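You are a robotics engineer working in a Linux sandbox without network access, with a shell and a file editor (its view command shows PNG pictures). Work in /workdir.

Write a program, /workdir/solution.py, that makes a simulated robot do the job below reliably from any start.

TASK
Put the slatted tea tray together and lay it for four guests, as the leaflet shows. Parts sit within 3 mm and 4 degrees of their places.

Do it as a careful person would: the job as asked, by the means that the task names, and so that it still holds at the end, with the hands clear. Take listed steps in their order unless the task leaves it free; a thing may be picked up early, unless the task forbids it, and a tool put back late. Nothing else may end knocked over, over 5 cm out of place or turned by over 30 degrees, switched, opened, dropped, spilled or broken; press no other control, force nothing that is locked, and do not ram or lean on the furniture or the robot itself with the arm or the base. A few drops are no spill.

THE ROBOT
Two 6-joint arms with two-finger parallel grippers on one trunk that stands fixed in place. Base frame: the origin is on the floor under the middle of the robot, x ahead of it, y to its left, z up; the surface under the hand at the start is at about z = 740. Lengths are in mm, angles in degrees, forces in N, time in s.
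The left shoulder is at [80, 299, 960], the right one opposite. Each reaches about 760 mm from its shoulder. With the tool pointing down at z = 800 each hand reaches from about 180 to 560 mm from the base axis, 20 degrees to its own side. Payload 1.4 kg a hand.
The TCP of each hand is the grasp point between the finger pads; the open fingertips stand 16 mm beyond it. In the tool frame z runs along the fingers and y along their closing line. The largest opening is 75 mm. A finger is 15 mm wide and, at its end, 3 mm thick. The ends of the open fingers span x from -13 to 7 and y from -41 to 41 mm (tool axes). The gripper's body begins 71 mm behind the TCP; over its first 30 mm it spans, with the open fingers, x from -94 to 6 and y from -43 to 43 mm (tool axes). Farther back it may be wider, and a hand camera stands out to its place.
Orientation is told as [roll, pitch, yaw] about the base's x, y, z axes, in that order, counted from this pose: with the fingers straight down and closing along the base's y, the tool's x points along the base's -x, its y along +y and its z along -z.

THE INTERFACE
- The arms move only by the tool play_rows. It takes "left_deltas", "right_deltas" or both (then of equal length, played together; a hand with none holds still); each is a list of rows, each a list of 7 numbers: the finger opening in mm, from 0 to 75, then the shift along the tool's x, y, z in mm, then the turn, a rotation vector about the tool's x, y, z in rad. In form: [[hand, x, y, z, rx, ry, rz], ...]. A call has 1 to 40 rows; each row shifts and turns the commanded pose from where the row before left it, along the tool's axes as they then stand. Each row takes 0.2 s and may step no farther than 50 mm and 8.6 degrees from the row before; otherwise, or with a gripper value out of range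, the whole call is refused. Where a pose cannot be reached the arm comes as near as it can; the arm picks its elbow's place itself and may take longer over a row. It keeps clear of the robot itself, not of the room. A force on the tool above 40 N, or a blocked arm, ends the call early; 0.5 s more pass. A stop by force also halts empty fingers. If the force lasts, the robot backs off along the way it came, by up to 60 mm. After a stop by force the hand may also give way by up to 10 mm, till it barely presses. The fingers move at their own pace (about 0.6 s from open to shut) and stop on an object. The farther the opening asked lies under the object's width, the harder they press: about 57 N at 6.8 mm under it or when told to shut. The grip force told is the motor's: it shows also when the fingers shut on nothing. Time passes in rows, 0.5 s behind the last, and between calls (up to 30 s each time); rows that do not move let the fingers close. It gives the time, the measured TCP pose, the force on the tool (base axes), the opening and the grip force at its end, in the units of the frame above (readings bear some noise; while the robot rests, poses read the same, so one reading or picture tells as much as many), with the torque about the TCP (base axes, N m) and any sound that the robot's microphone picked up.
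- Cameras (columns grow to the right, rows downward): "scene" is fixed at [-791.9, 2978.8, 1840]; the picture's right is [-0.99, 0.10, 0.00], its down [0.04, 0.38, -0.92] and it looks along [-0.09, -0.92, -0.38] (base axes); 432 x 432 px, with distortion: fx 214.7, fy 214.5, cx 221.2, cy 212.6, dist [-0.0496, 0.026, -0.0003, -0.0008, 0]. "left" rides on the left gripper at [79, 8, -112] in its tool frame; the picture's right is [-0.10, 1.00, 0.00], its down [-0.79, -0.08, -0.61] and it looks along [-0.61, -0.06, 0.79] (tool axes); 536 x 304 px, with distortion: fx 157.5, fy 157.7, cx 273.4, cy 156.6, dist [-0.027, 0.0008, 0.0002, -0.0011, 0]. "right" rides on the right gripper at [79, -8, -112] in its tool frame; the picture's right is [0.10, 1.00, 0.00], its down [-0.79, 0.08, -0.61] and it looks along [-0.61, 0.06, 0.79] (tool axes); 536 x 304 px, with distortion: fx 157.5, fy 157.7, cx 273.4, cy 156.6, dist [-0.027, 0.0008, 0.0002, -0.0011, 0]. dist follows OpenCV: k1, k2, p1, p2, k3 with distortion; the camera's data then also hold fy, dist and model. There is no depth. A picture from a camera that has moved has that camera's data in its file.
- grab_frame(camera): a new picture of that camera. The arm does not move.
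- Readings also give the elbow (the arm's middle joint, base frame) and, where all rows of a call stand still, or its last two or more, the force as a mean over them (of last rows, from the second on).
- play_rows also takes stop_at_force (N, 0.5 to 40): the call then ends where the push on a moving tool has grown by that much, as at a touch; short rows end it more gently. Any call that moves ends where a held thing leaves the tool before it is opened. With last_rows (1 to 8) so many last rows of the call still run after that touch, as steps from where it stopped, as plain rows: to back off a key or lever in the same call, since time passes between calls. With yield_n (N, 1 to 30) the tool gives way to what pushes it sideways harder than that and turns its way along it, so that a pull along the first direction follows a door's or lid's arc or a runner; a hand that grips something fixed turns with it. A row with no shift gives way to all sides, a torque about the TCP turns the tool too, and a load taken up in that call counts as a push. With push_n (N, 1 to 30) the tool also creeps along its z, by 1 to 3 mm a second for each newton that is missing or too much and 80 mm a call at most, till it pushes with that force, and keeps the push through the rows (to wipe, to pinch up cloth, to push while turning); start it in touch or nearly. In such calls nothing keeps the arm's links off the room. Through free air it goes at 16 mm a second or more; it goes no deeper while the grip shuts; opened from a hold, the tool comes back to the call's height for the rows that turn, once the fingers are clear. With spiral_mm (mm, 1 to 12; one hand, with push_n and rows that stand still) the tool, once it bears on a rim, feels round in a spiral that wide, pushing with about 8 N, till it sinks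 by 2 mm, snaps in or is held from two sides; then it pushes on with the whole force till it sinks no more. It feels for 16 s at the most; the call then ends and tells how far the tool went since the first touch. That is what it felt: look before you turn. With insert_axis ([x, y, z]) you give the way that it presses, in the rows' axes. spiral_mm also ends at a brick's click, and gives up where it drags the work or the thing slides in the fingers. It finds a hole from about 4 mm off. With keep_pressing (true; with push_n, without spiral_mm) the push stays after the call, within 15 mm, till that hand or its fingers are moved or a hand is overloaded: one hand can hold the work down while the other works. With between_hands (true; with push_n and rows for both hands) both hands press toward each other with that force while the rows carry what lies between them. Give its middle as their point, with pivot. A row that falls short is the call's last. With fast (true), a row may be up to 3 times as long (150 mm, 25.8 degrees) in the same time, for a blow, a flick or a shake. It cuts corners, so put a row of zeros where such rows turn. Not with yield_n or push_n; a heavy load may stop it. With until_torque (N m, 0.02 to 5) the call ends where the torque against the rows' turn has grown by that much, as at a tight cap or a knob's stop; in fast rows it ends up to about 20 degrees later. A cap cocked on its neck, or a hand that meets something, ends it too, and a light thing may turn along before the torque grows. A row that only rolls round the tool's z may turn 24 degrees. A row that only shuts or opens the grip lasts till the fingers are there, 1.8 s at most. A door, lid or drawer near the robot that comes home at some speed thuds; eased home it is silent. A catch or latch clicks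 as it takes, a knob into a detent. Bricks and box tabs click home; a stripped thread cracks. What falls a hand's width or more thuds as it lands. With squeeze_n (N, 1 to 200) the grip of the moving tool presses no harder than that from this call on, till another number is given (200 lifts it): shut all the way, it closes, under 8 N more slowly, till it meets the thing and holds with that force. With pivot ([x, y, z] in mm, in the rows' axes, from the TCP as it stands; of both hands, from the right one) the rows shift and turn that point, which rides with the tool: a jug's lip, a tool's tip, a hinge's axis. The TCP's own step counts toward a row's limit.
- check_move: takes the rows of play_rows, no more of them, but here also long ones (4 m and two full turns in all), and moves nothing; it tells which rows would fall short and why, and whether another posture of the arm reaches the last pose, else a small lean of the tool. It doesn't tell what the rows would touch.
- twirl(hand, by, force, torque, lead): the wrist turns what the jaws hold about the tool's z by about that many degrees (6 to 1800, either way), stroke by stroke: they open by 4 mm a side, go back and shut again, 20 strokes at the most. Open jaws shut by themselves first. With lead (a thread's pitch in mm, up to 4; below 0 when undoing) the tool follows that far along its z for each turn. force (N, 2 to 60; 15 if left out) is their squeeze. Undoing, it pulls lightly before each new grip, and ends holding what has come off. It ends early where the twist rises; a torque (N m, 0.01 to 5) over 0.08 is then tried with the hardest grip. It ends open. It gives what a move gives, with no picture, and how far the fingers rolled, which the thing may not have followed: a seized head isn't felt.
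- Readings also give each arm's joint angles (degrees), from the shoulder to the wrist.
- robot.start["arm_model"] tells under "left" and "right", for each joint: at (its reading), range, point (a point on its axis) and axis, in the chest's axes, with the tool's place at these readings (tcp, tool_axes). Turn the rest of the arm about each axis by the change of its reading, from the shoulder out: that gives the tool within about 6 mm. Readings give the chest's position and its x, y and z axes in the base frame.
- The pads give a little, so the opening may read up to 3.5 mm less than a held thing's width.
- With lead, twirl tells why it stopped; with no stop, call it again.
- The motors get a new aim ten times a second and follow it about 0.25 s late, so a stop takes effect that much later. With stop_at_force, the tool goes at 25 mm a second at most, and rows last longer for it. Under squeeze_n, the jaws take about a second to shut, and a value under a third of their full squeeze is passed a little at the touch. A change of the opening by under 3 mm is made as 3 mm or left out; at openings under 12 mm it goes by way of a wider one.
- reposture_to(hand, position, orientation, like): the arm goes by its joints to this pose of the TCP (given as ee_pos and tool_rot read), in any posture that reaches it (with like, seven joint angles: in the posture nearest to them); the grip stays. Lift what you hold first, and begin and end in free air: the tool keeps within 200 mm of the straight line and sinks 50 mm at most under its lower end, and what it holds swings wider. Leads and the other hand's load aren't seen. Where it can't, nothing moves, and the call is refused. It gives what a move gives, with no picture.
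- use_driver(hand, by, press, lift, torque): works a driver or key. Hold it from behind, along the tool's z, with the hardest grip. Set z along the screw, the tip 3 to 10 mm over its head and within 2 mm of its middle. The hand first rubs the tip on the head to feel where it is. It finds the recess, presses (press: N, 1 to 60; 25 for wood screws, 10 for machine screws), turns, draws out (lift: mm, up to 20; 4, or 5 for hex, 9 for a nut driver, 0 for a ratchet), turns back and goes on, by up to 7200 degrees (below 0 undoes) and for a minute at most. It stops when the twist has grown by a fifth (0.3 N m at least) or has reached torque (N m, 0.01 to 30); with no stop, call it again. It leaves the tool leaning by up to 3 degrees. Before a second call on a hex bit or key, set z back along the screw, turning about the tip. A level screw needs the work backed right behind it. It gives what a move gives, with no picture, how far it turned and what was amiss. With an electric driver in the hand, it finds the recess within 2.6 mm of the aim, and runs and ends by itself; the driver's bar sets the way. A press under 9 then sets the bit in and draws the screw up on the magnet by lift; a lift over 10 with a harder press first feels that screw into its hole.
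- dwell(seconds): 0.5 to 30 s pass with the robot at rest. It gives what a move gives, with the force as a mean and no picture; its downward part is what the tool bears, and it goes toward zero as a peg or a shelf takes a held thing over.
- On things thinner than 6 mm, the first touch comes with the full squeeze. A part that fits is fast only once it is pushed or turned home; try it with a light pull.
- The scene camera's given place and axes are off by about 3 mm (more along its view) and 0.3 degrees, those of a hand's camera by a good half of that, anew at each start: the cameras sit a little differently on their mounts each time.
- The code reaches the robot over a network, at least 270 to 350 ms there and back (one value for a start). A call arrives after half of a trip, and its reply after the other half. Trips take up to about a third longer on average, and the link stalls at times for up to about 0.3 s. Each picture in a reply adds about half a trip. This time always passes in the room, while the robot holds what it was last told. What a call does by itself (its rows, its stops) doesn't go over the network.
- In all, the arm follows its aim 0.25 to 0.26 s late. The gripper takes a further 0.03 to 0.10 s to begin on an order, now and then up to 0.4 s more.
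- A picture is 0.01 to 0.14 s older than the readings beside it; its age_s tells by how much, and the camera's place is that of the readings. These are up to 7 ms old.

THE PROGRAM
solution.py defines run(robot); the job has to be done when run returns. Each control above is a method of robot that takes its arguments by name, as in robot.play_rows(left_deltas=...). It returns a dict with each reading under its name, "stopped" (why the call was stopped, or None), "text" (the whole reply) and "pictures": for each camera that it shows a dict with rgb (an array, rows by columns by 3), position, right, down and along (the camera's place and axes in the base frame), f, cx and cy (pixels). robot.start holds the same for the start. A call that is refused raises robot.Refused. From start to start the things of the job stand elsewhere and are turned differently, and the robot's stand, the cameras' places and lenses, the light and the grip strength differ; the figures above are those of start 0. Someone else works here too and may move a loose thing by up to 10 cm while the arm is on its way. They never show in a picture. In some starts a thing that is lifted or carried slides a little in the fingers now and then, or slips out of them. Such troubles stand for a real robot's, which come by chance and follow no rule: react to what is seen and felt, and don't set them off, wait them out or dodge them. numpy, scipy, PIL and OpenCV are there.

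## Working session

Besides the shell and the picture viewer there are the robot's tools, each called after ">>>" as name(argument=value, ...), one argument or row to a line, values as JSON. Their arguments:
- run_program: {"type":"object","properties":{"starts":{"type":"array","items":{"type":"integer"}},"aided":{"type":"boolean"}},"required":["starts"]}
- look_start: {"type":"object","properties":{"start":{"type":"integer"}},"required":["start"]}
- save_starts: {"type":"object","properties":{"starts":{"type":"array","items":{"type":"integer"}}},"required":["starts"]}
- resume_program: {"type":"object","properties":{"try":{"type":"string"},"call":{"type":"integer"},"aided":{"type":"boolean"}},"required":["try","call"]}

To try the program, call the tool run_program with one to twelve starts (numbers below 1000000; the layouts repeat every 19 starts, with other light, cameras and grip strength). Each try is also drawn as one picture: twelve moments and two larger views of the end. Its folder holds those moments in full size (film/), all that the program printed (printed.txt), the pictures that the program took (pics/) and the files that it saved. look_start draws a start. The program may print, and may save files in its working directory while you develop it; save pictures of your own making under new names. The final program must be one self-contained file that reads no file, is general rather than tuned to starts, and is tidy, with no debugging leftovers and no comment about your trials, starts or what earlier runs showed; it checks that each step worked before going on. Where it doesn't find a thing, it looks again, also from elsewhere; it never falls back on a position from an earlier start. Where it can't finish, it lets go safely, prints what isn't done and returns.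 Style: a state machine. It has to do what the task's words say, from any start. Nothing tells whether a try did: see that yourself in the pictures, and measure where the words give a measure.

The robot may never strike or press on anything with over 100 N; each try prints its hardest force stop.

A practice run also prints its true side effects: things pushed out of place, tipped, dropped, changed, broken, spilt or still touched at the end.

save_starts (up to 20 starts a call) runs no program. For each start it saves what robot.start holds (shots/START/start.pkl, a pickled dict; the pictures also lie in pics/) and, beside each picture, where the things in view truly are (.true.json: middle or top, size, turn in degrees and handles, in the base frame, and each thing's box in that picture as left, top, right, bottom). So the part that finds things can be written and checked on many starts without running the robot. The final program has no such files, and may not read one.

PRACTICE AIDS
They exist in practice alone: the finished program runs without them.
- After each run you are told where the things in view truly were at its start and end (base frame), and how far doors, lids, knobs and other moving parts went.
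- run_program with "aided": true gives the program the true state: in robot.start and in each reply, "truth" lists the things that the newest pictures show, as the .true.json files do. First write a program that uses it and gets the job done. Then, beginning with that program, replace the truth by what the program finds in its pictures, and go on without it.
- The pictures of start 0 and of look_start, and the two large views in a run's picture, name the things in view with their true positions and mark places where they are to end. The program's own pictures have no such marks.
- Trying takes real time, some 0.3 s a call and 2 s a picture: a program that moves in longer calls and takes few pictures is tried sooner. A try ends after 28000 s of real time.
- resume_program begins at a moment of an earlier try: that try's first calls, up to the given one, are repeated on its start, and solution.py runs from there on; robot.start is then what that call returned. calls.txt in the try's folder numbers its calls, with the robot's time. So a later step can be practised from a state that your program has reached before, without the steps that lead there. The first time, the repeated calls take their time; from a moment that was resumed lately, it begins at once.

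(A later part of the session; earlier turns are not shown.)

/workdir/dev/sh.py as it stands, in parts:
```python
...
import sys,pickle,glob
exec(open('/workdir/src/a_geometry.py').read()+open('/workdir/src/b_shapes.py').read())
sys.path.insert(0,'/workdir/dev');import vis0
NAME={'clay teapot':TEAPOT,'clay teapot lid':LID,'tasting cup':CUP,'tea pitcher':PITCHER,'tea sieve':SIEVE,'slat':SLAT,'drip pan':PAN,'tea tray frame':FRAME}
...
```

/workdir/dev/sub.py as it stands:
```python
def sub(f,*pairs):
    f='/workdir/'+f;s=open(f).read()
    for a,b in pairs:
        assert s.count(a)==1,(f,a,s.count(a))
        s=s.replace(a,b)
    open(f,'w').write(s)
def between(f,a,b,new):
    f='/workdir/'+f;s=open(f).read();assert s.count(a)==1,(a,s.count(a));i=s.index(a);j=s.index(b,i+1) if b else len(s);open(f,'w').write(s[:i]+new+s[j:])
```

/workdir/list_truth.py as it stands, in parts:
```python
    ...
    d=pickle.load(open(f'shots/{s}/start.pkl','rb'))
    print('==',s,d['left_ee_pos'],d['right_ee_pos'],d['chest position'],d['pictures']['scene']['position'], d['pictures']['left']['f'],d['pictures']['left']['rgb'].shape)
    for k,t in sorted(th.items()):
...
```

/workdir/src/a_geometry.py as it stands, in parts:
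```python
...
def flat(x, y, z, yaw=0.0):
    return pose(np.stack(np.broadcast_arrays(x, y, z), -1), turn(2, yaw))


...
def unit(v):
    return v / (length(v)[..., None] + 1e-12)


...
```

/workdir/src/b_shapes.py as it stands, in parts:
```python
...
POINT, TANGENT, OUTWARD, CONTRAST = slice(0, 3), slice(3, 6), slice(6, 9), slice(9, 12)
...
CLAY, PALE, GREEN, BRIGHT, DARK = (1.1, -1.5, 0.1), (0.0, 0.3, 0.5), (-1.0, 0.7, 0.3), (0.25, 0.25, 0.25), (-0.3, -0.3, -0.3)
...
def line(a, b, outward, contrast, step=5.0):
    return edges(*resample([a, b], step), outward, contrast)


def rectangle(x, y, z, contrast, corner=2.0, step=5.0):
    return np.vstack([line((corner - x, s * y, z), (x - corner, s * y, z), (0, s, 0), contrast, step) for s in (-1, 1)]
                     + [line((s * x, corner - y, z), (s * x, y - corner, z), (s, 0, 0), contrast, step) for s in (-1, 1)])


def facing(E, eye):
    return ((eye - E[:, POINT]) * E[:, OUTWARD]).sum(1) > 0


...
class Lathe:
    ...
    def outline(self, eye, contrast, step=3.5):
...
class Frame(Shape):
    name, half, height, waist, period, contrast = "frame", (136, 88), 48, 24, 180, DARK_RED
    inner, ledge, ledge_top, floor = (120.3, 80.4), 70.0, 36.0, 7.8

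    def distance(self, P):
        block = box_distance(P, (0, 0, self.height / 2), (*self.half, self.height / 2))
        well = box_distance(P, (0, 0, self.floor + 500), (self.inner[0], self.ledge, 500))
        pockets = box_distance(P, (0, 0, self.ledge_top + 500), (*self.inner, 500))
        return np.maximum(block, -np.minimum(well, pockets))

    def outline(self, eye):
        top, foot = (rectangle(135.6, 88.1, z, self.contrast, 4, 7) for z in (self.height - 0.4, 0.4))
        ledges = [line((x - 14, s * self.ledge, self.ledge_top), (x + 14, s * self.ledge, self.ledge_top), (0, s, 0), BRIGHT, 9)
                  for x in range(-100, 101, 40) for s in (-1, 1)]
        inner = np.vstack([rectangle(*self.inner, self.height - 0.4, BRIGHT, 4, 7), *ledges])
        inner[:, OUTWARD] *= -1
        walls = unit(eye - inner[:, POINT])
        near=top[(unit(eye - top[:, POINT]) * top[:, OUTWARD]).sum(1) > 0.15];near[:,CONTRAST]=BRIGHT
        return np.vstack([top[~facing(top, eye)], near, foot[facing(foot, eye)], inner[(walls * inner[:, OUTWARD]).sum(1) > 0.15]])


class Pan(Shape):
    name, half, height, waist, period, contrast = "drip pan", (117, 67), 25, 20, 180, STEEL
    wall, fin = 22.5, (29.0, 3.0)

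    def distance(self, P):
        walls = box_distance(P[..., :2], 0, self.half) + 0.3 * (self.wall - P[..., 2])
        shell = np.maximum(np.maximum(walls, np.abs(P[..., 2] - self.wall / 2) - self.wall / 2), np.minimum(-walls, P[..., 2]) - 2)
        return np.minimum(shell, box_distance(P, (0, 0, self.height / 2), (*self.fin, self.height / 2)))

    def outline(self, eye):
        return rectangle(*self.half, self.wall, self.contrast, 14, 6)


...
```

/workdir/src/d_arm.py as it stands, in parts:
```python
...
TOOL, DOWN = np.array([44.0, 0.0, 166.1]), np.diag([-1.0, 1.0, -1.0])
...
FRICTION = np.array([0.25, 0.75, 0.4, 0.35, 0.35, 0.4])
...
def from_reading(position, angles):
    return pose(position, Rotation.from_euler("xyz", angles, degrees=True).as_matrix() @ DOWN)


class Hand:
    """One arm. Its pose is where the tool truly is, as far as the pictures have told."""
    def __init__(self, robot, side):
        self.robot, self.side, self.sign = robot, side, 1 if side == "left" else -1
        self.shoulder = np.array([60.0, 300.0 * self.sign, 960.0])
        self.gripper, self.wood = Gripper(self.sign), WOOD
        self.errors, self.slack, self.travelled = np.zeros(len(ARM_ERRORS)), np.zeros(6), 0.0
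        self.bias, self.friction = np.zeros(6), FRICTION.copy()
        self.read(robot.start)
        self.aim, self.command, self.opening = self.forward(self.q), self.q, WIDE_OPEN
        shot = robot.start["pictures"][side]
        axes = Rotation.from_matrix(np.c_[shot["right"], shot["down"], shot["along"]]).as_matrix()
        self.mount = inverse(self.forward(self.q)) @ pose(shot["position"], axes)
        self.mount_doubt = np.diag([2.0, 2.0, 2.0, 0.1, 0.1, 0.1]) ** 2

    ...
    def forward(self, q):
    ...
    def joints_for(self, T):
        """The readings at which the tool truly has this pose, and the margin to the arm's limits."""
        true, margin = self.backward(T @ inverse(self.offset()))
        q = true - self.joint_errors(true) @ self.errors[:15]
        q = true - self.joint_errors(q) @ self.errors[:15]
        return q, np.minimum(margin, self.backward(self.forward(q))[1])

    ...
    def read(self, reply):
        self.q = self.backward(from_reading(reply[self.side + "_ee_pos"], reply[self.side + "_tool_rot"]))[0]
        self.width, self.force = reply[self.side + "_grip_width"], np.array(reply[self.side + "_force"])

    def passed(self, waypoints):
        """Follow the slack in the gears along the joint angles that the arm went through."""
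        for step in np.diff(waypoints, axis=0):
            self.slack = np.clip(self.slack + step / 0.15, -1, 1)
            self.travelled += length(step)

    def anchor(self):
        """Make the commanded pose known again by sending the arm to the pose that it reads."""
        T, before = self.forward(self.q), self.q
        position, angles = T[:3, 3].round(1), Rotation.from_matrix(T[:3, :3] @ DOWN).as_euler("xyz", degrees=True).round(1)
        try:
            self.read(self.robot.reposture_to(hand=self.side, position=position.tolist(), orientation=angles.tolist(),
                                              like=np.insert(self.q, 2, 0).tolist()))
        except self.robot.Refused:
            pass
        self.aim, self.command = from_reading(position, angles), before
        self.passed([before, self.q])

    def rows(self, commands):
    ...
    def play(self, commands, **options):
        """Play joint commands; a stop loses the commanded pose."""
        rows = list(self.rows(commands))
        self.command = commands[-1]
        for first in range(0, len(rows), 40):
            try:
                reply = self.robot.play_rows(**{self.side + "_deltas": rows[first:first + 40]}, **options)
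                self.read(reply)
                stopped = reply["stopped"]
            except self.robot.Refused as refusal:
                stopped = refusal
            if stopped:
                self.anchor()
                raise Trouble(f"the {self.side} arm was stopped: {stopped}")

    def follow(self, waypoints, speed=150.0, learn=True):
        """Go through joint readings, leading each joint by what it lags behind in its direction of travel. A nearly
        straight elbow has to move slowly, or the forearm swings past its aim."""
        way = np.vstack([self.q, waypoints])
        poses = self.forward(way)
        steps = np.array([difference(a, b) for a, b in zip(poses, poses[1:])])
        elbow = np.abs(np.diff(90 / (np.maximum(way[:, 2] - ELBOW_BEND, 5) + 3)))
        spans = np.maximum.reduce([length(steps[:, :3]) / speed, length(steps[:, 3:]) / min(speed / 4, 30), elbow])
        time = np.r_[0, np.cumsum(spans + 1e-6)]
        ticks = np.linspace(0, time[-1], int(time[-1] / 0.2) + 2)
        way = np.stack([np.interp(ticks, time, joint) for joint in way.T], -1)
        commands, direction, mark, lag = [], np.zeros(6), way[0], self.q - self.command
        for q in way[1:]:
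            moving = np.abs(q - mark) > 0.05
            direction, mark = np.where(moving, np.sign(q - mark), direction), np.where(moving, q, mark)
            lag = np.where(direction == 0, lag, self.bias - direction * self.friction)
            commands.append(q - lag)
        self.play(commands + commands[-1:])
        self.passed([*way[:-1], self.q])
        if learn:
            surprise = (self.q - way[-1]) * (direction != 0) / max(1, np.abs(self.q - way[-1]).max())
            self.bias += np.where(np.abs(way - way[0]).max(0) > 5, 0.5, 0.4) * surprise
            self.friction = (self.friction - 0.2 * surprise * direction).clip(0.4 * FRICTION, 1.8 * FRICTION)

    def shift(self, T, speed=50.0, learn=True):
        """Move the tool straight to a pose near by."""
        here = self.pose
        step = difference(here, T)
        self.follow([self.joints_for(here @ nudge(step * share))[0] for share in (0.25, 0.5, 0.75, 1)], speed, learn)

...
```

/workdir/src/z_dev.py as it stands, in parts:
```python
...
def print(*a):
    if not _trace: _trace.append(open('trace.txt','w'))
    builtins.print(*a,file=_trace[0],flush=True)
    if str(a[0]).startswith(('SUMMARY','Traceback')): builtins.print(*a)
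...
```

```bash
cd /workdir; cat > /tmp/e.py <<'E'
import sys;sys.path.insert(0,'/workdir/dev')
from sub import *
between('src/b_shapes.py','''    def outline(self, eye):
        top, foot = ''','''

class Pan''','''    def outline(self, eye):
        """The border against the table, and the edges at which a light top meets a dark wall."""
        top, foot = (rectangle(135.6, 88.1, z, self.contrast, 4, 7) for z in (self.height - 0.4, 0.4))
        brinks = self.brinks[(unit(eye - self.brinks[:, POINT]) * self.brinks[:, OUTWARD]).sum(1) > 0.15]
        return np.vstack([top[~facing(top, eye)], foot[facing(foot, eye)], brinks])
''')
sub('src/b_shapes.py',('''    inner, ledge, ledge_top, floor = (120.3, 80.4), 70.0, 36.0, 7.8
''','''    inner, ledge, ledge_top, floor = (120.3, 80.4), 69.5, 36.0, 7.8

    def __init__(self):
        super().__init__()
        ledges = [line((x - 14, s * self.ledge, self.ledge_top), (x + 14, s * self.ledge, self.ledge_top), (0, s, 0), BRIGHT, 9)
                  for x in range(-100, 101, 40) for s in (-1, 1)]
        inner = np.vstack([rectangle(*self.inner, self.height - 0.4, BRIGHT, 4, 7), *ledges])
        inner[:, OUTWARD] *= -1
        self.brinks = np.vstack([inner, rectangle(135.8, 88.2, self.height - 0.4, BRIGHT, 4, 9)])
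'''))
sub('src/d_arm.py',
('''    def anchor(self):
        """Make the commanded pose known again by sending the arm to the pose that it reads."""
        T, before = self.forward(self.q), self.q
        position, angles = T[:3, 3].round(1), Rotation.from_matrix(T[:3, :3] @ DOWN).as_euler("xyz", degrees=True).round(1)
        try:
            self.read(self.robot.reposture_to(hand=self.side, position=position.tolist(), orientation=angles.tolist(),
                                              like=np.insert(self.q, 2, 0).tolist()))
        except self.robot.Refused:
            pass
        self.aim, self.command = from_reading(position, angles), before
        self.passed([before, self.q])
''','''    def anchor(self, q):
        """Make the commanded pose known again by sending the arm, joint by joint, to these readings."""
        T, before = self.forward(q), self.q
        position, angles = T[:3, 3].round(1), Rotation.from_matrix(T[:3, :3] @ DOWN).as_euler("xyz", degrees=True).round(1)
        try:
            self.read(self.robot.reposture_to(hand=self.side, position=position.tolist(), orientation=angles.tolist(),
                                              like=np.insert(q, 2, 0).tolist()))
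            self.aim, self.command = from_reading(position, angles), q
        except self.robot.Refused:
            self.aim, self.command = self.forward(self.q), self.q
        self.passed([before, self.q])
'''),
('''                stopped = reply["stopped"]
''','''                stopped = reply["stopped"] or "out of reach" in reply["text"] and "a pose was out of reach"
'''),
('''                self.anchor()
''','''                self.anchor(self.q)
'''),
('''        if learn:
''','''        self.held_up = self.forward(self.q)[2, 3] - poses[-1, 2, 3] > 8
        if learn and not self.held_up:
'''),
('self.bias, self.friction = np.zeros(6), FRICTION.copy()','self.bias, self.friction, self.held_up = np.zeros(6), FRICTION.copy(), False'),
)
E
python3 /tmp/e.py; cat src/a_geometry.py src/b_shapes.py src/c_vision.py src/d_arm.py > solution.py; cat >> solution.py <<'E'

def run(robot):
    h=Hand.__new__(Hand);h.robot,h.side,h.sign=robot,'left',1;h.shoulder=np.array([60,300,960.]);h.errors,h.slack,h.travelled=np.zeros(27),np.zeros(6),0
    h.bias,h.friction,h.opening=np.zeros(6),FRICTION.copy(),75;h.read(robot.start);f=robot.reposture_to
    class R:
        Refused=robot.Refused
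        def reposture_to(s,**k):
            o=f(**k);print(o['time'],o['stopped'],o['left_ee_pos'],o['left_joint angles'],o['left_force'],o['text'].split('\n')[-1][:100]);return o
        def play_rows(s,**k):
            o=robot.play_rows(**k);print('rows',o['time'],o['stopped'],o['left_ee_pos'],o['left_joint angles'],o['left_force']);return o
    h.robot=R();print(h.q)
    h.anchor(h.joints_for(flat(-5,-2,45)@h.pose)[0])
    h.anchor(h.joints_for(flat(-12,-4,35)@h.pose)[0])
    for d in ((0,0,-20),(0,0,20),(8,2,0),(0,0,-20),(0,0,20),(6,2,0),(0,0,-20),(0,0,20),(4,1,0),(0,0,-20),(0,0,20),(-30,-10,0)):
        try: h.shift(flat(*d)@h.pose,40)
        except Trouble as t: pass
E
```

```text
(no output)
```

>>> resume_program(
  try="020_start18",
  call=694,
  aided=true,
)

```text
start 18: the program ran to its end; ended at 1120 s after 17 calls; force stops 4, the hardest at 40 N; side effects: none; picture: runs/022_start18/film.png
truly, at the start (base frame, mm): drip pan middle [438.0, 601.0, 752.0], turned 178.0 degrees; slat middle [316.0, 18.0, 746.0], turned 4.0 degrees; slat middle [387.0, 71.0, 746.0], turned -2.0 degrees; slat middle [451.0, 67.0, 746.0], turned 12.0 degrees; slat middle [521.0, 86.0, 746.0], turned -1.0 degrees; slat middle [601.0, 156.0, 746.0], turned -2.0 degrees; slat middle [681.0, 2.0, 746.0], turned -20.0 degrees; clay teapot middle [432.0, 872.0, 768.0], turned 176.0 degrees; clay teapot lid middle [401.0, 767.0, 754.0], turned 119.0 degrees; tea pitcher middle [373.0, -137.0, 773.0], turned -28.0 degrees; tea sieve middle [495.0, -146.0, 753.0], turned -13.0 degrees; tasting cup middle [671.0, 670.0, 756.0], turned -177.0 degrees; tasting cup middle [571.0, 397.0, 756.0], turned -86.0 degrees; tasting cup middle [555.0,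 290.0, 756.0], turned 78.0 degrees; tasting cup middle [573.0, 472.0, 756.0], turned 21.0 degrees; tea tray frame middle [420.0, 350.0, 764.0], turned -90.0 degrees
truly, at the end (base frame, mm): drip pan middle [418.0, 350.0, 760.0], turned -90.0 degrees; slat middle [421.0, 450.0, 782.0], turned 90.0 degrees; slat middle [420.0, 410.0, 782.0], turned 90.0 degrees; slat middle [419.0, 369.0, 782.0], turned 90.0 degrees; slat middle [420.0, 330.0, 782.0], turned 90.0 degrees; slat middle [419.0, 251.0, 782.0], turned -90.0 degrees; clay teapot middle [452.0, 410.0, 816.0], turned -90.0 degrees; clay teapot lid middle [451.0, 412.0, 851.0], turned 123.0 degrees; tea pitcher middle [456.0, 290.0, 821.0], turned 91.0 degrees; tea sieve middle [456.0, 289.0, 853.0], turned -27.0 degrees; tasting cup middle [372.0, 443.0, 804.0], turned -22.0 degrees; tasting cup middle [570.0, 471.0, 756.0], turned 22.0 degrees; tea tray frame middle [420.0, 350.0, 764.0], turned -90.0 degrees; leaflet middle [774.0, 376.0, 873.0], turned -100.0 degrees; jasmine middle [475.0, -690.0, 758.0], turned -65.0 degrees; oolong middle [405.0, -775.0, 758.0], turned -90.0 degrees
[-14.98302863  76.06953556  31.05390995  69.49884949  89.44207366
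 -92.65470651]
1088.1 None [588.0, 484.1, 807.7] [-14.9, 72.2, 0.0, 30.4, 69.8, 89.5, -92.6] [-12.9, -3.2, -2.2] stops so far: 1, the hardest at 40 N
1089.3 None [573.6, 478.9, 836.5] [-14.8, 66.3, 0.0, 35.4, 72.0, 89.5, -92.6] [12.8, 3.1, 1.8] stops so far: 1, the hardest at 40 N
rows 1091.0 None [570.0, 480.3, 803.4] [-15.0, 67.4, 0.0, 40.6, 66.8, 89.5, -92.7] [-0.4, -0.6, 1.0]
rows 1092.7 None [572.8, 479.3, 833.0] [-14.8, 65.7, 0.0, 37.2, 70.7, 89.5, -92.6] [-1.0, -0.8, -0.9]
rows 1095.8 stopped in row 12 (left hand): the force on the tool passed its limit at 40 N (the readings are from after the stop); the commanded pose is now the measured one [585.3, 483.4, 806.3] [-14.9, 71.5, 0.0, 32.1, 69.3, 89.4, -92.7] [2.4, 0.4, -2.3]
1097.0 None [587.9, 484.3, 813.5] [-14.9, 70.8, 0.0, 31.8, 69.2, 89.5, -92.7] [8.0, 1.8, 0.5] stops so far: 2, the hardest at 40 N
rows 1098.9 None [583.6, 482.1, 779.3] [-14.8, 72.6, 0.0, 35.8, 65.1, 89.5, -92.7] [2.9, 1.9, -1.1]
rows 1100.7 None [588.1, 483.9, 818.2] [-14.9, 69.9, 0.0, 32.7, 69.0, 89.5, -92.7] [-12.1, -3.3, -0.8]
rows 1103.3 stopped in row 9 (left hand): the force on the tool passed its limit at 40 N (the readings are from after the stop); the commanded pose is now the measured one [584.0, 483.1, 800.1] [-14.9, 72.3, 0.0, 31.8, 69.3, 89.4, -92.7] [12.1, 3.5, -1.3]
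1104.4 None [587.7, 484.4, 808.0] [-14.9, 71.5, 0.0, 31.7, 68.9, 89.5, -92.7] [-6.6, -2.4, 1.4] stops so far: 3, the hardest at 40 N
rows 1106.3 None [586.3, 483.6, 784.0] [-14.9, 72.2, 0.0, 35.8, 64.6, 89.4, -92.7] [11.0, 3.9, -0.8]
rows 1108.2 None [584.8, 483.0, 814.2] [-14.8, 70.6, 0.0, 32.2, 69.9, 89.4, -92.7] [-6.5, -1.7, -1.3]
rows 1110.4 stopped in row 7 (left hand): the force on the tool passed its limit at 40 N (the readings are from after the stop); the commanded pose is now the measured one [580.1, 482.1, 795.0] [-14.9, 72.7, 0.0, 32.1, 69.7, 89.4, -92.7] [3.6, 1.6, -2.4]
1111.6 None [584.9, 482.9, 802.2] [-14.9, 72.3, 0.0, 31.3, 69.6, 89.4, -92.7] [3.6, 2.2, 0.0] stops so far: 4, the hardest at 40 N
rows 1113.5 None [584.3, 483.1, 782.7] [-14.9, 73.1, 0.0, 34.1, 66.2, 89.4, -92.7] [-2.6, 0.0, -0.9]
rows 1115.4 None [590.0, 484.5, 817.7] [-14.9, 71.2, 0.0, 30.3, 70.0, 89.5, -92.7] [1.7, 1.3, -0.9]
rows 1119.3 None [564.8, 473.4, 824.2] [-14.4, 57.2, 0.0, 56.0, 57.3, 89.4, -92.4] [9.5, 2.2, 0.3]
```

```bash
cd /workdir && wc -l src/* && cat src/g_job.py
```

```text
   99 src/a_geometry.py
  305 src/b_shapes.py
  220 src/c_vision.py
  205 src/d_arm.py
  320 src/e_world.py
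  261 src/f_planner.py
  338 src/g_job.py
   69 src/z_dev.py
 1817 total

# --------------------------------------------------------------------------------------------------------------- job

class Goal:
    """A place that the leaflet gives for a part, in the axes of what it sits on. From `entry` above it the way down is
    narrow, and `play` is how closely the part has to be lined up there."""

    def __init__(self, name, shape, base, place, entry, play):
        self.name, self.shape, self.base, self.place, self.entry, self.play = name, shape, base, place, entry, play
        self.gap = 2.5 if shape is SLAT and base else 4.5
        self.part, self.tries, self.done = None, 0, False

    @property
    def pose(self):
        return self.place if self.base is None else self.base.pose @ self.place

    def misses(self, part):
        """How far a part is off sideways, in height, in turn and in lean."""
        off = inverse(self.pose) @ part.pose
        return length(off[:2, 3]), off[2, 3], abs(wrap(heading(off), self.shape.period)) if self.shape.period else 0.0, lean(off)

    def is_met_by(self, part, allowance=0.0):
        aside, above, turned, leaning = self.misses(part)
        within = min(2.7, (2.5 if self.entry > 10 else 1.8) + 0.2 * self.tries + allowance)
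        return not part.lost and aside < within and turned < within + 0.7 and abs(above) < 3 and leaning < 4


def leaflet_steps(world):
    frame, top = world.frame, FRAME.height
    (teapot,), (pitcher,) = world.of(TEAPOT), world.of(PITCHER)
    return [Goal("drip pan", PAN, frame, flat(0, 0, FRAME.floor), 19, 1.2),
            *[Goal(f"slat {i + 1}", SLAT, frame, flat(40 * i - 100, 0, FRAME.ledge_top), 16, 0.7) for i in range(6)],
            Goal("pitcher", PITCHER, frame, flat(60, 35, top, 180), 7, 0.9),
            Goal("teapot", TEAPOT, frame, flat(-60, 35, top), 7, 0.9),
            Goal("sieve", SIEVE, pitcher, flat(0, 0, PITCHER.height - SIEVE.plug), 18, 0.9),
            Goal("lid", LID, teapot, flat(0, 0, TEAPOT.height - LID.plug), 13, 0.8),
            *[Goal(f"cup {i + 1}", CUP, frame, flat(62 * i - 93, -47, top), 7, 1.0) for i in range(4)]]


class Job:
    """The state machine: each state is a method that returns the next one."""

    def __init__(self, robot):
        self.robot, self.hands = robot, [Hand(robot, "left"), Hand(robot, "right")]
        self.world = World(self.hands)
        self.goals = leaflet_steps(self.world)
        self.hand, self.parked = self.hands[0], set()
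        self.goal = self.stop = self.part = self.grips = self.grip = self.turn = None
        self.banned, self.searches, self.troubles = [], 0, 0

    def run(self):
        state = self.survey
        while state:
            try:
                state = state()
            except Trouble as trouble:
                print(f"{state.__name__}: {trouble}")
                self.troubles += 1
                state = self.recover if self.troubles < 25 else self.give_up if state != self.give_up else None
        undone = [goal.name for goal in self.goals if not goal.done]
        print("Not done: " + ", ".join(undone) if undone else "The tray is laid.")

    # ---- states

    def survey(self):
        for hand in self.hands:
            hand.anchor()
            self.world.look(hand, self.robot.start["pictures"][hand.side])
        for hand in self.hands:
            self.sweep(hand, 480, (-40, -5, 30, 65))
        return self.choose

    def choose(self):
        """Take the first step that is not done, and the part for it that is easiest to get."""
        goal = next((goal for goal in self.goals if not goal.done), None)
        if goal is None:
            return self.inspect
        if goal is not self.goal:
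            self.goal, self.banned, self.searches = goal, [], 0
        taken = [other.part for other in self.goals if other.done]
        parts = [part for part in self.world.of(goal.shape) if part not in taken and not part.lost]
        if goal.base.lost or not parts:
            return self.search
        for other, part in product(self.goals, parts):
            if other.shape is goal.shape and not other.done and other.is_met_by(part):
                self.settle(other, part)
                return self.choose
        if goal.tries > 7:
            return self.give_up
        plans = {part: Planner(self.world, part).plan(goal.pose, self.banned) for part in parts}
        self.part = min(plans, key=lambda part: plans[part].cost - 1000 * (part.pose[2, 3] > TABLE + 5) - 40 * (part is self.part))
        if plans[self.part].cost == np.inf:
            print(f"no way to take the {goal.shape.name} to its place")
            self.part.misses += 1
            return self.search
        _, self.hand, self.grips, self.grip, spot = plans[self.part]
        self.stop = goal if spot is None else Goal("table", goal.shape, None, spot, 8, 3.0)
        return self.reach

    def search(self):
        """Look round again, from other places each time."""
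        self.searches += 1
        if self.searches > 5:
            return self.give_up
        lost = [part for part in self.world.parts if part.lost and part.shape in (self.goal.shape, self.goal.base.shape)]
        for part in lost:
            for spin in (0, 50, -50) if part.local is not None else ():
                if part.lost:
                    self.view(part.pose[:3, 3], 230, spin)
        for hand in self.hands:
            if any(part.lost for part in lost) or not lost:
                self.sweep(hand, (330, 620, 230)[self.searches % 3], np.arange(-70, 95, 32) + 5 * self.searches)
        return self.choose

    def reach(self):
        """Bring the open hand over the part and make sure that the part is still there."""
        hand, part, grips = self.hand, self.part, self.grips
        self.use(hand)
        planned = part.pose
        hand.opening = Planner(self.world, part).pick_opening(grips)
        hand.follow(Planner(self.world).route(hand, raised(self.grasp_pose(), grips.entry + 40)))
        for _ in range(2):
            self.world.look(hand)
            if part.in_view or part.lost:
                break
            hand.rise(25)
        else:
            part.misses += 1
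        change = inverse(planned) @ part.pose
        if part.lost or length(change[:2, 3]) > 15 or part.shape.period and abs(wrap(heading(change))) > 15:
            return self.choose
        if Planner(self.world, part).pick_costs(hand, grips, part.resting, hand.opening)[self.grip] == np.inf:
            self.banned.append((hand, grips, self.grip))
            return self.choose if len(self.banned) < 20 else self.give_up
        return self.grasp

    def grasp(self):
        hand, part, grips, world = self.hand, self.part, self.grips, self.world
        if not self.line_up(lambda: raised(self.grasp_pose(), grips.entry), 2.0, 4):
            raise Trouble(f"the {part.shape.name} is not where it was")
        self.line_up(self.grasp_pose, 1.5, 4)
        hand.fingers(0, squeeze_n=grips.squeeze)
        if not self.holds():
            self.banned.append((hand, grips, self.grip))
            raise Trouble(f"the fingers closed to {hand.width} mm on the {part.shape.name}")
        world.attach(part, hand)
        part.misses = 0
        world.blur(part, (1, 1.5, 0.7, 1, 1, 1.5))
        give = difference(grips.approach[self.grip], grips.held[self.grip])
        options = [inverse(nudge(give * share)) @ part.local for share in (1, 0.66, 0.33, 0)]
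        hand.rise(max(35, self.goal.entry + 15), 40)
        if length(give) > 1:
            world.pick_likeliest(hand, hand.picture(), part, options)
            world.blur(part, LOOSE / 2)
        return self.carry

    def carry(self):
        hand, part, stop = self.hand, self.part, self.stop
        self.world.look(hand)
        if not self.holds():
            raise Trouble(f"the {part.shape.name} has left the fingers")
        planner = Planner(self.world, part)
        self.turn = planner.turn_for(hand, stop.pose, self.grips.release)
        if self.turn is None:
            return self.put_aside
        hand.follow(planner.route(hand, raised(self.place_pose(), stop.entry + (32 if part.shape is PAN else 18))), 110)
        self.world.blur(part, (1, 0.2, 1, 0.3, 1.5, 0.3))
        self.world.look(hand)
        if stop.base and stop.base.lost:
            return self.put_aside
        return self.set_down

    def put_aside(self):
        """Find a spot on the table for a held part that cannot go to its place as it is held."""
        planner = Planner(self.world, self.part)
        spots = planner.free_spots()
        costs = planner.costs(self.hand, spots @ inverse(self.part.local), self.grips.release)
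        if not len(spots) or costs.min() == np.inf:
            return self.give_up
        spot = spots[np.argmin(costs + 0.03 * length(spots[:, :2, 3] - self.part.pose[:2, 3]))]
        self.stop = Goal("table", self.part.shape, None, spot, 8, 3.0)
        return self.carry

    def set_down(self):
        """Line the part up just over its place and lower it, until it is seen to sit there."""
        hand, part, stop = self.hand, self.part, self.stop
        stop.tries += 1
        for attempt in range(6):
            self.line_up(lambda: raised(self.place_pose(), stop.entry), stop.play, 6)
            if not self.holds():
                raise Trouble(f"the {part.shape.name} has left the fingers")
            hand.shift(raised(self.place_pose(), -3.5), 14, learn=False)
            self.world.look(hand)
            if stop.entry > 10 and stop.misses(part)[1] > stop.gap:
                self.feel_in()
            aside, above, turned, _ = stop.misses(part)
            if above < stop.gap and aside < max(stop.play, 1.3) + 0.15 * attempt + (stop.entry > 10) and turned < 1.5 + stop.play:
                return self.let_go
            hand.rise(stop.entry + 6, 30)
            self.world.look(hand)
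        if stop.base is None:
            hand.shift(raised(self.place_pose(), -3.5), 14, learn=False)
            return self.let_go
        self.banned.append((hand, self.grips, self.grip))
        return self.put_aside

    def let_go(self):
        hand, part, stop = self.hand, self.part, self.stop
        self.world.attach(part, stop.base)
        self.world.blur(part, (0.8, 0.8, 1.5, 1.5, 1.5, 1))
        if part.shape is not SLAT or stop.base is None:
            self.world.seat(part, stop.place[2, 3])
        hand.fingers(self.grips.release)
        hand.rise(self.grips.entry + 8, 30)
        return self.check

    def check(self):
        """Look at the part that was let go, from two heights."""
        self.hand.opening = WIDE_OPEN
        for height in (10, 35):
            self.hand.rise(height)
            self.world.look(self.hand)
        return self.choose

    def inspect(self):
        """Look the finished tray over, and go back to whatever has shifted."""
        for x in (-50, 50):
            self.view(apply(self.world.frame.pose, np.array([[x, 0, FRAME.height]]))[0], 220)
        for goal in self.goals:
            goal.done = goal.shape in (PAN, SLAT) or goal.is_met_by(goal.part, 0.5)
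        return self.finish if all(goal.done for goal in self.goals) else self.choose

    def finish(self):
        for hand in self.hands:
            self.park(hand)

    def recover(self):
        """After trouble: carry on with a part that is still held, or else open the hand, back off and look again."""
        hand, part = self.hand, self.part
        if part and part.parent is hand:
            if self.holds():
                self.world.blur(part, LOOSE / 2)
                hand.rise(20, 30)
                return self.carry
            self.world.drop(part)
        if hand.opening < WIDE_OPEN:
            hand.fingers(hand.opening or self.grips.opening)
        hand.rise(max(0, min(70, TABLE + 200 - hand.pose[2, 3])), 40)
        hand.opening = WIDE_OPEN
        self.world.look(hand)
        return self.choose

    def give_up(self):
        """Set down what is held, open the hand and move clear."""
        hand, part = self.hand, self.part
        if part and part.parent is hand:
            gap = -Planner(self.world, part).depths(apply(part.pose, sole(part.shape)), 0)[0]
            hand.shift(raised(hand.pose, -gap - 1), 25, learn=False)
            self.world.attach(part, None)
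            hand.fingers(self.grips.release)
            hand.rise(self.grips.entry + 20, 30)
        return self.finish

    # ---- what the states are made of

    def grasp_pose(self):
        return self.part.resting @ self.grips.approach[self.grip]

    def place_pose(self):
        return self.stop.pose @ self.turn @ inverse(self.part.local)

    def holds(self):
        return -6 < self.hand.width - self.grips.width < (12 if self.grips.least_cost else 3.5) and self.hand.width > 2

    def settle(self, goal, part):
        goal.part, goal.done, part.covered = part, True, part.shape is PAN
        self.world.attach(part, goal.base)
        self.world.seat(part, goal.place[2, 3])

    def line_up(self, target, play, tries):
        """Move to a pose that the pictures keep correcting; each correction is made on a short way down from above,
        since the joints stick in very small steps. Returns whether the part stayed in its place."""
        hand, first = self.hand, target()
        for attempt in range(tries):
            if attempt:
                hand.shift(raised(target(), 8), 40, learn=False)
            hand.shift(target(), 25 if attempt else 40)
            self.world.look(hand)
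            if self.part.lost or length(target()[:3, 3] - first[:3, 3]) > 12:
                return False
            off = target() @ inverse(hand.pose)
            ends = apply(hand.pose, np.zeros((1, 3))) if self.part.parent is not hand else apply(self.part.pose, sole(self.part.shape))
            if length((apply(off, ends) - ends)[:, :2]).max() < play and abs((apply(off, ends) - ends)[:, 2].mean()) < 2:
                break
        return True

    def feel_in(self):
        """Slide a part that has caught on an edge round its place, bearing lightly on it, so that it drops in."""
        hand, angle = self.hand, np.radians(np.arange(0, 720, 45))
        radius = 3.5 * np.sin(angle / 4) ** 0.5
        way = [flat(r * np.cos(a), r * np.sin(a), -5) @ self.place_pose() for r, a in zip(radius, angle)]
        hand.follow(hand.joints_for(np.array(way + [raised(self.place_pose(), -3)]))[0], 10, learn=False)
        self.world.blur(self.part, (0.7, 0.3, 0.7, 0.5, 2, 0.5))
        self.world.blur(self.stop.base, (1, 1, 0, 0, 0, 0.5))
        self.world.look(hand)

    def use(self, hand):
        """Make room for one arm by parking the other."""
        for other in self.hands:
            if other is not hand:
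                self.park(other)
        self.hand = hand
        self.parked.discard(hand)

    def park(self, hand):
        if hand not in self.parked:
            self.hand, hand.opening = hand, WIDE_OPEN
            hand.follow(Planner(self.world).route(hand, flat(205, 510 * hand.sign, 1000, 55 * hand.sign) @ pose(R=DOWN)), 200)
            self.parked.add(hand)

    def view(self, point, height, spin=0.0, hands=None):
        """Look at a point with the nearest hand that can."""
        planner = Planner(self.world)
        for hand in hands or sorted(self.hands, key=lambda hand: length(point - hand.shoulder)):
            tool = planner.viewpoint(hand, point, height, spin)
            if tool is not None:
                self.use(hand)
                hand.opening = WIDE_OPEN
                hand.follow(planner.route(hand, tool), 200)
                return self.world.look(hand)

    def sweep(self, hand, radius, bearings):
        for bearing in bearings:
            self.view(turn(2, hand.sign * bearing) @ (radius, 0, TABLE - hand.shoulder[2]) + hand.shoulder, 330, hands=[hand])


def run(robot):
    Job(robot).run()
```

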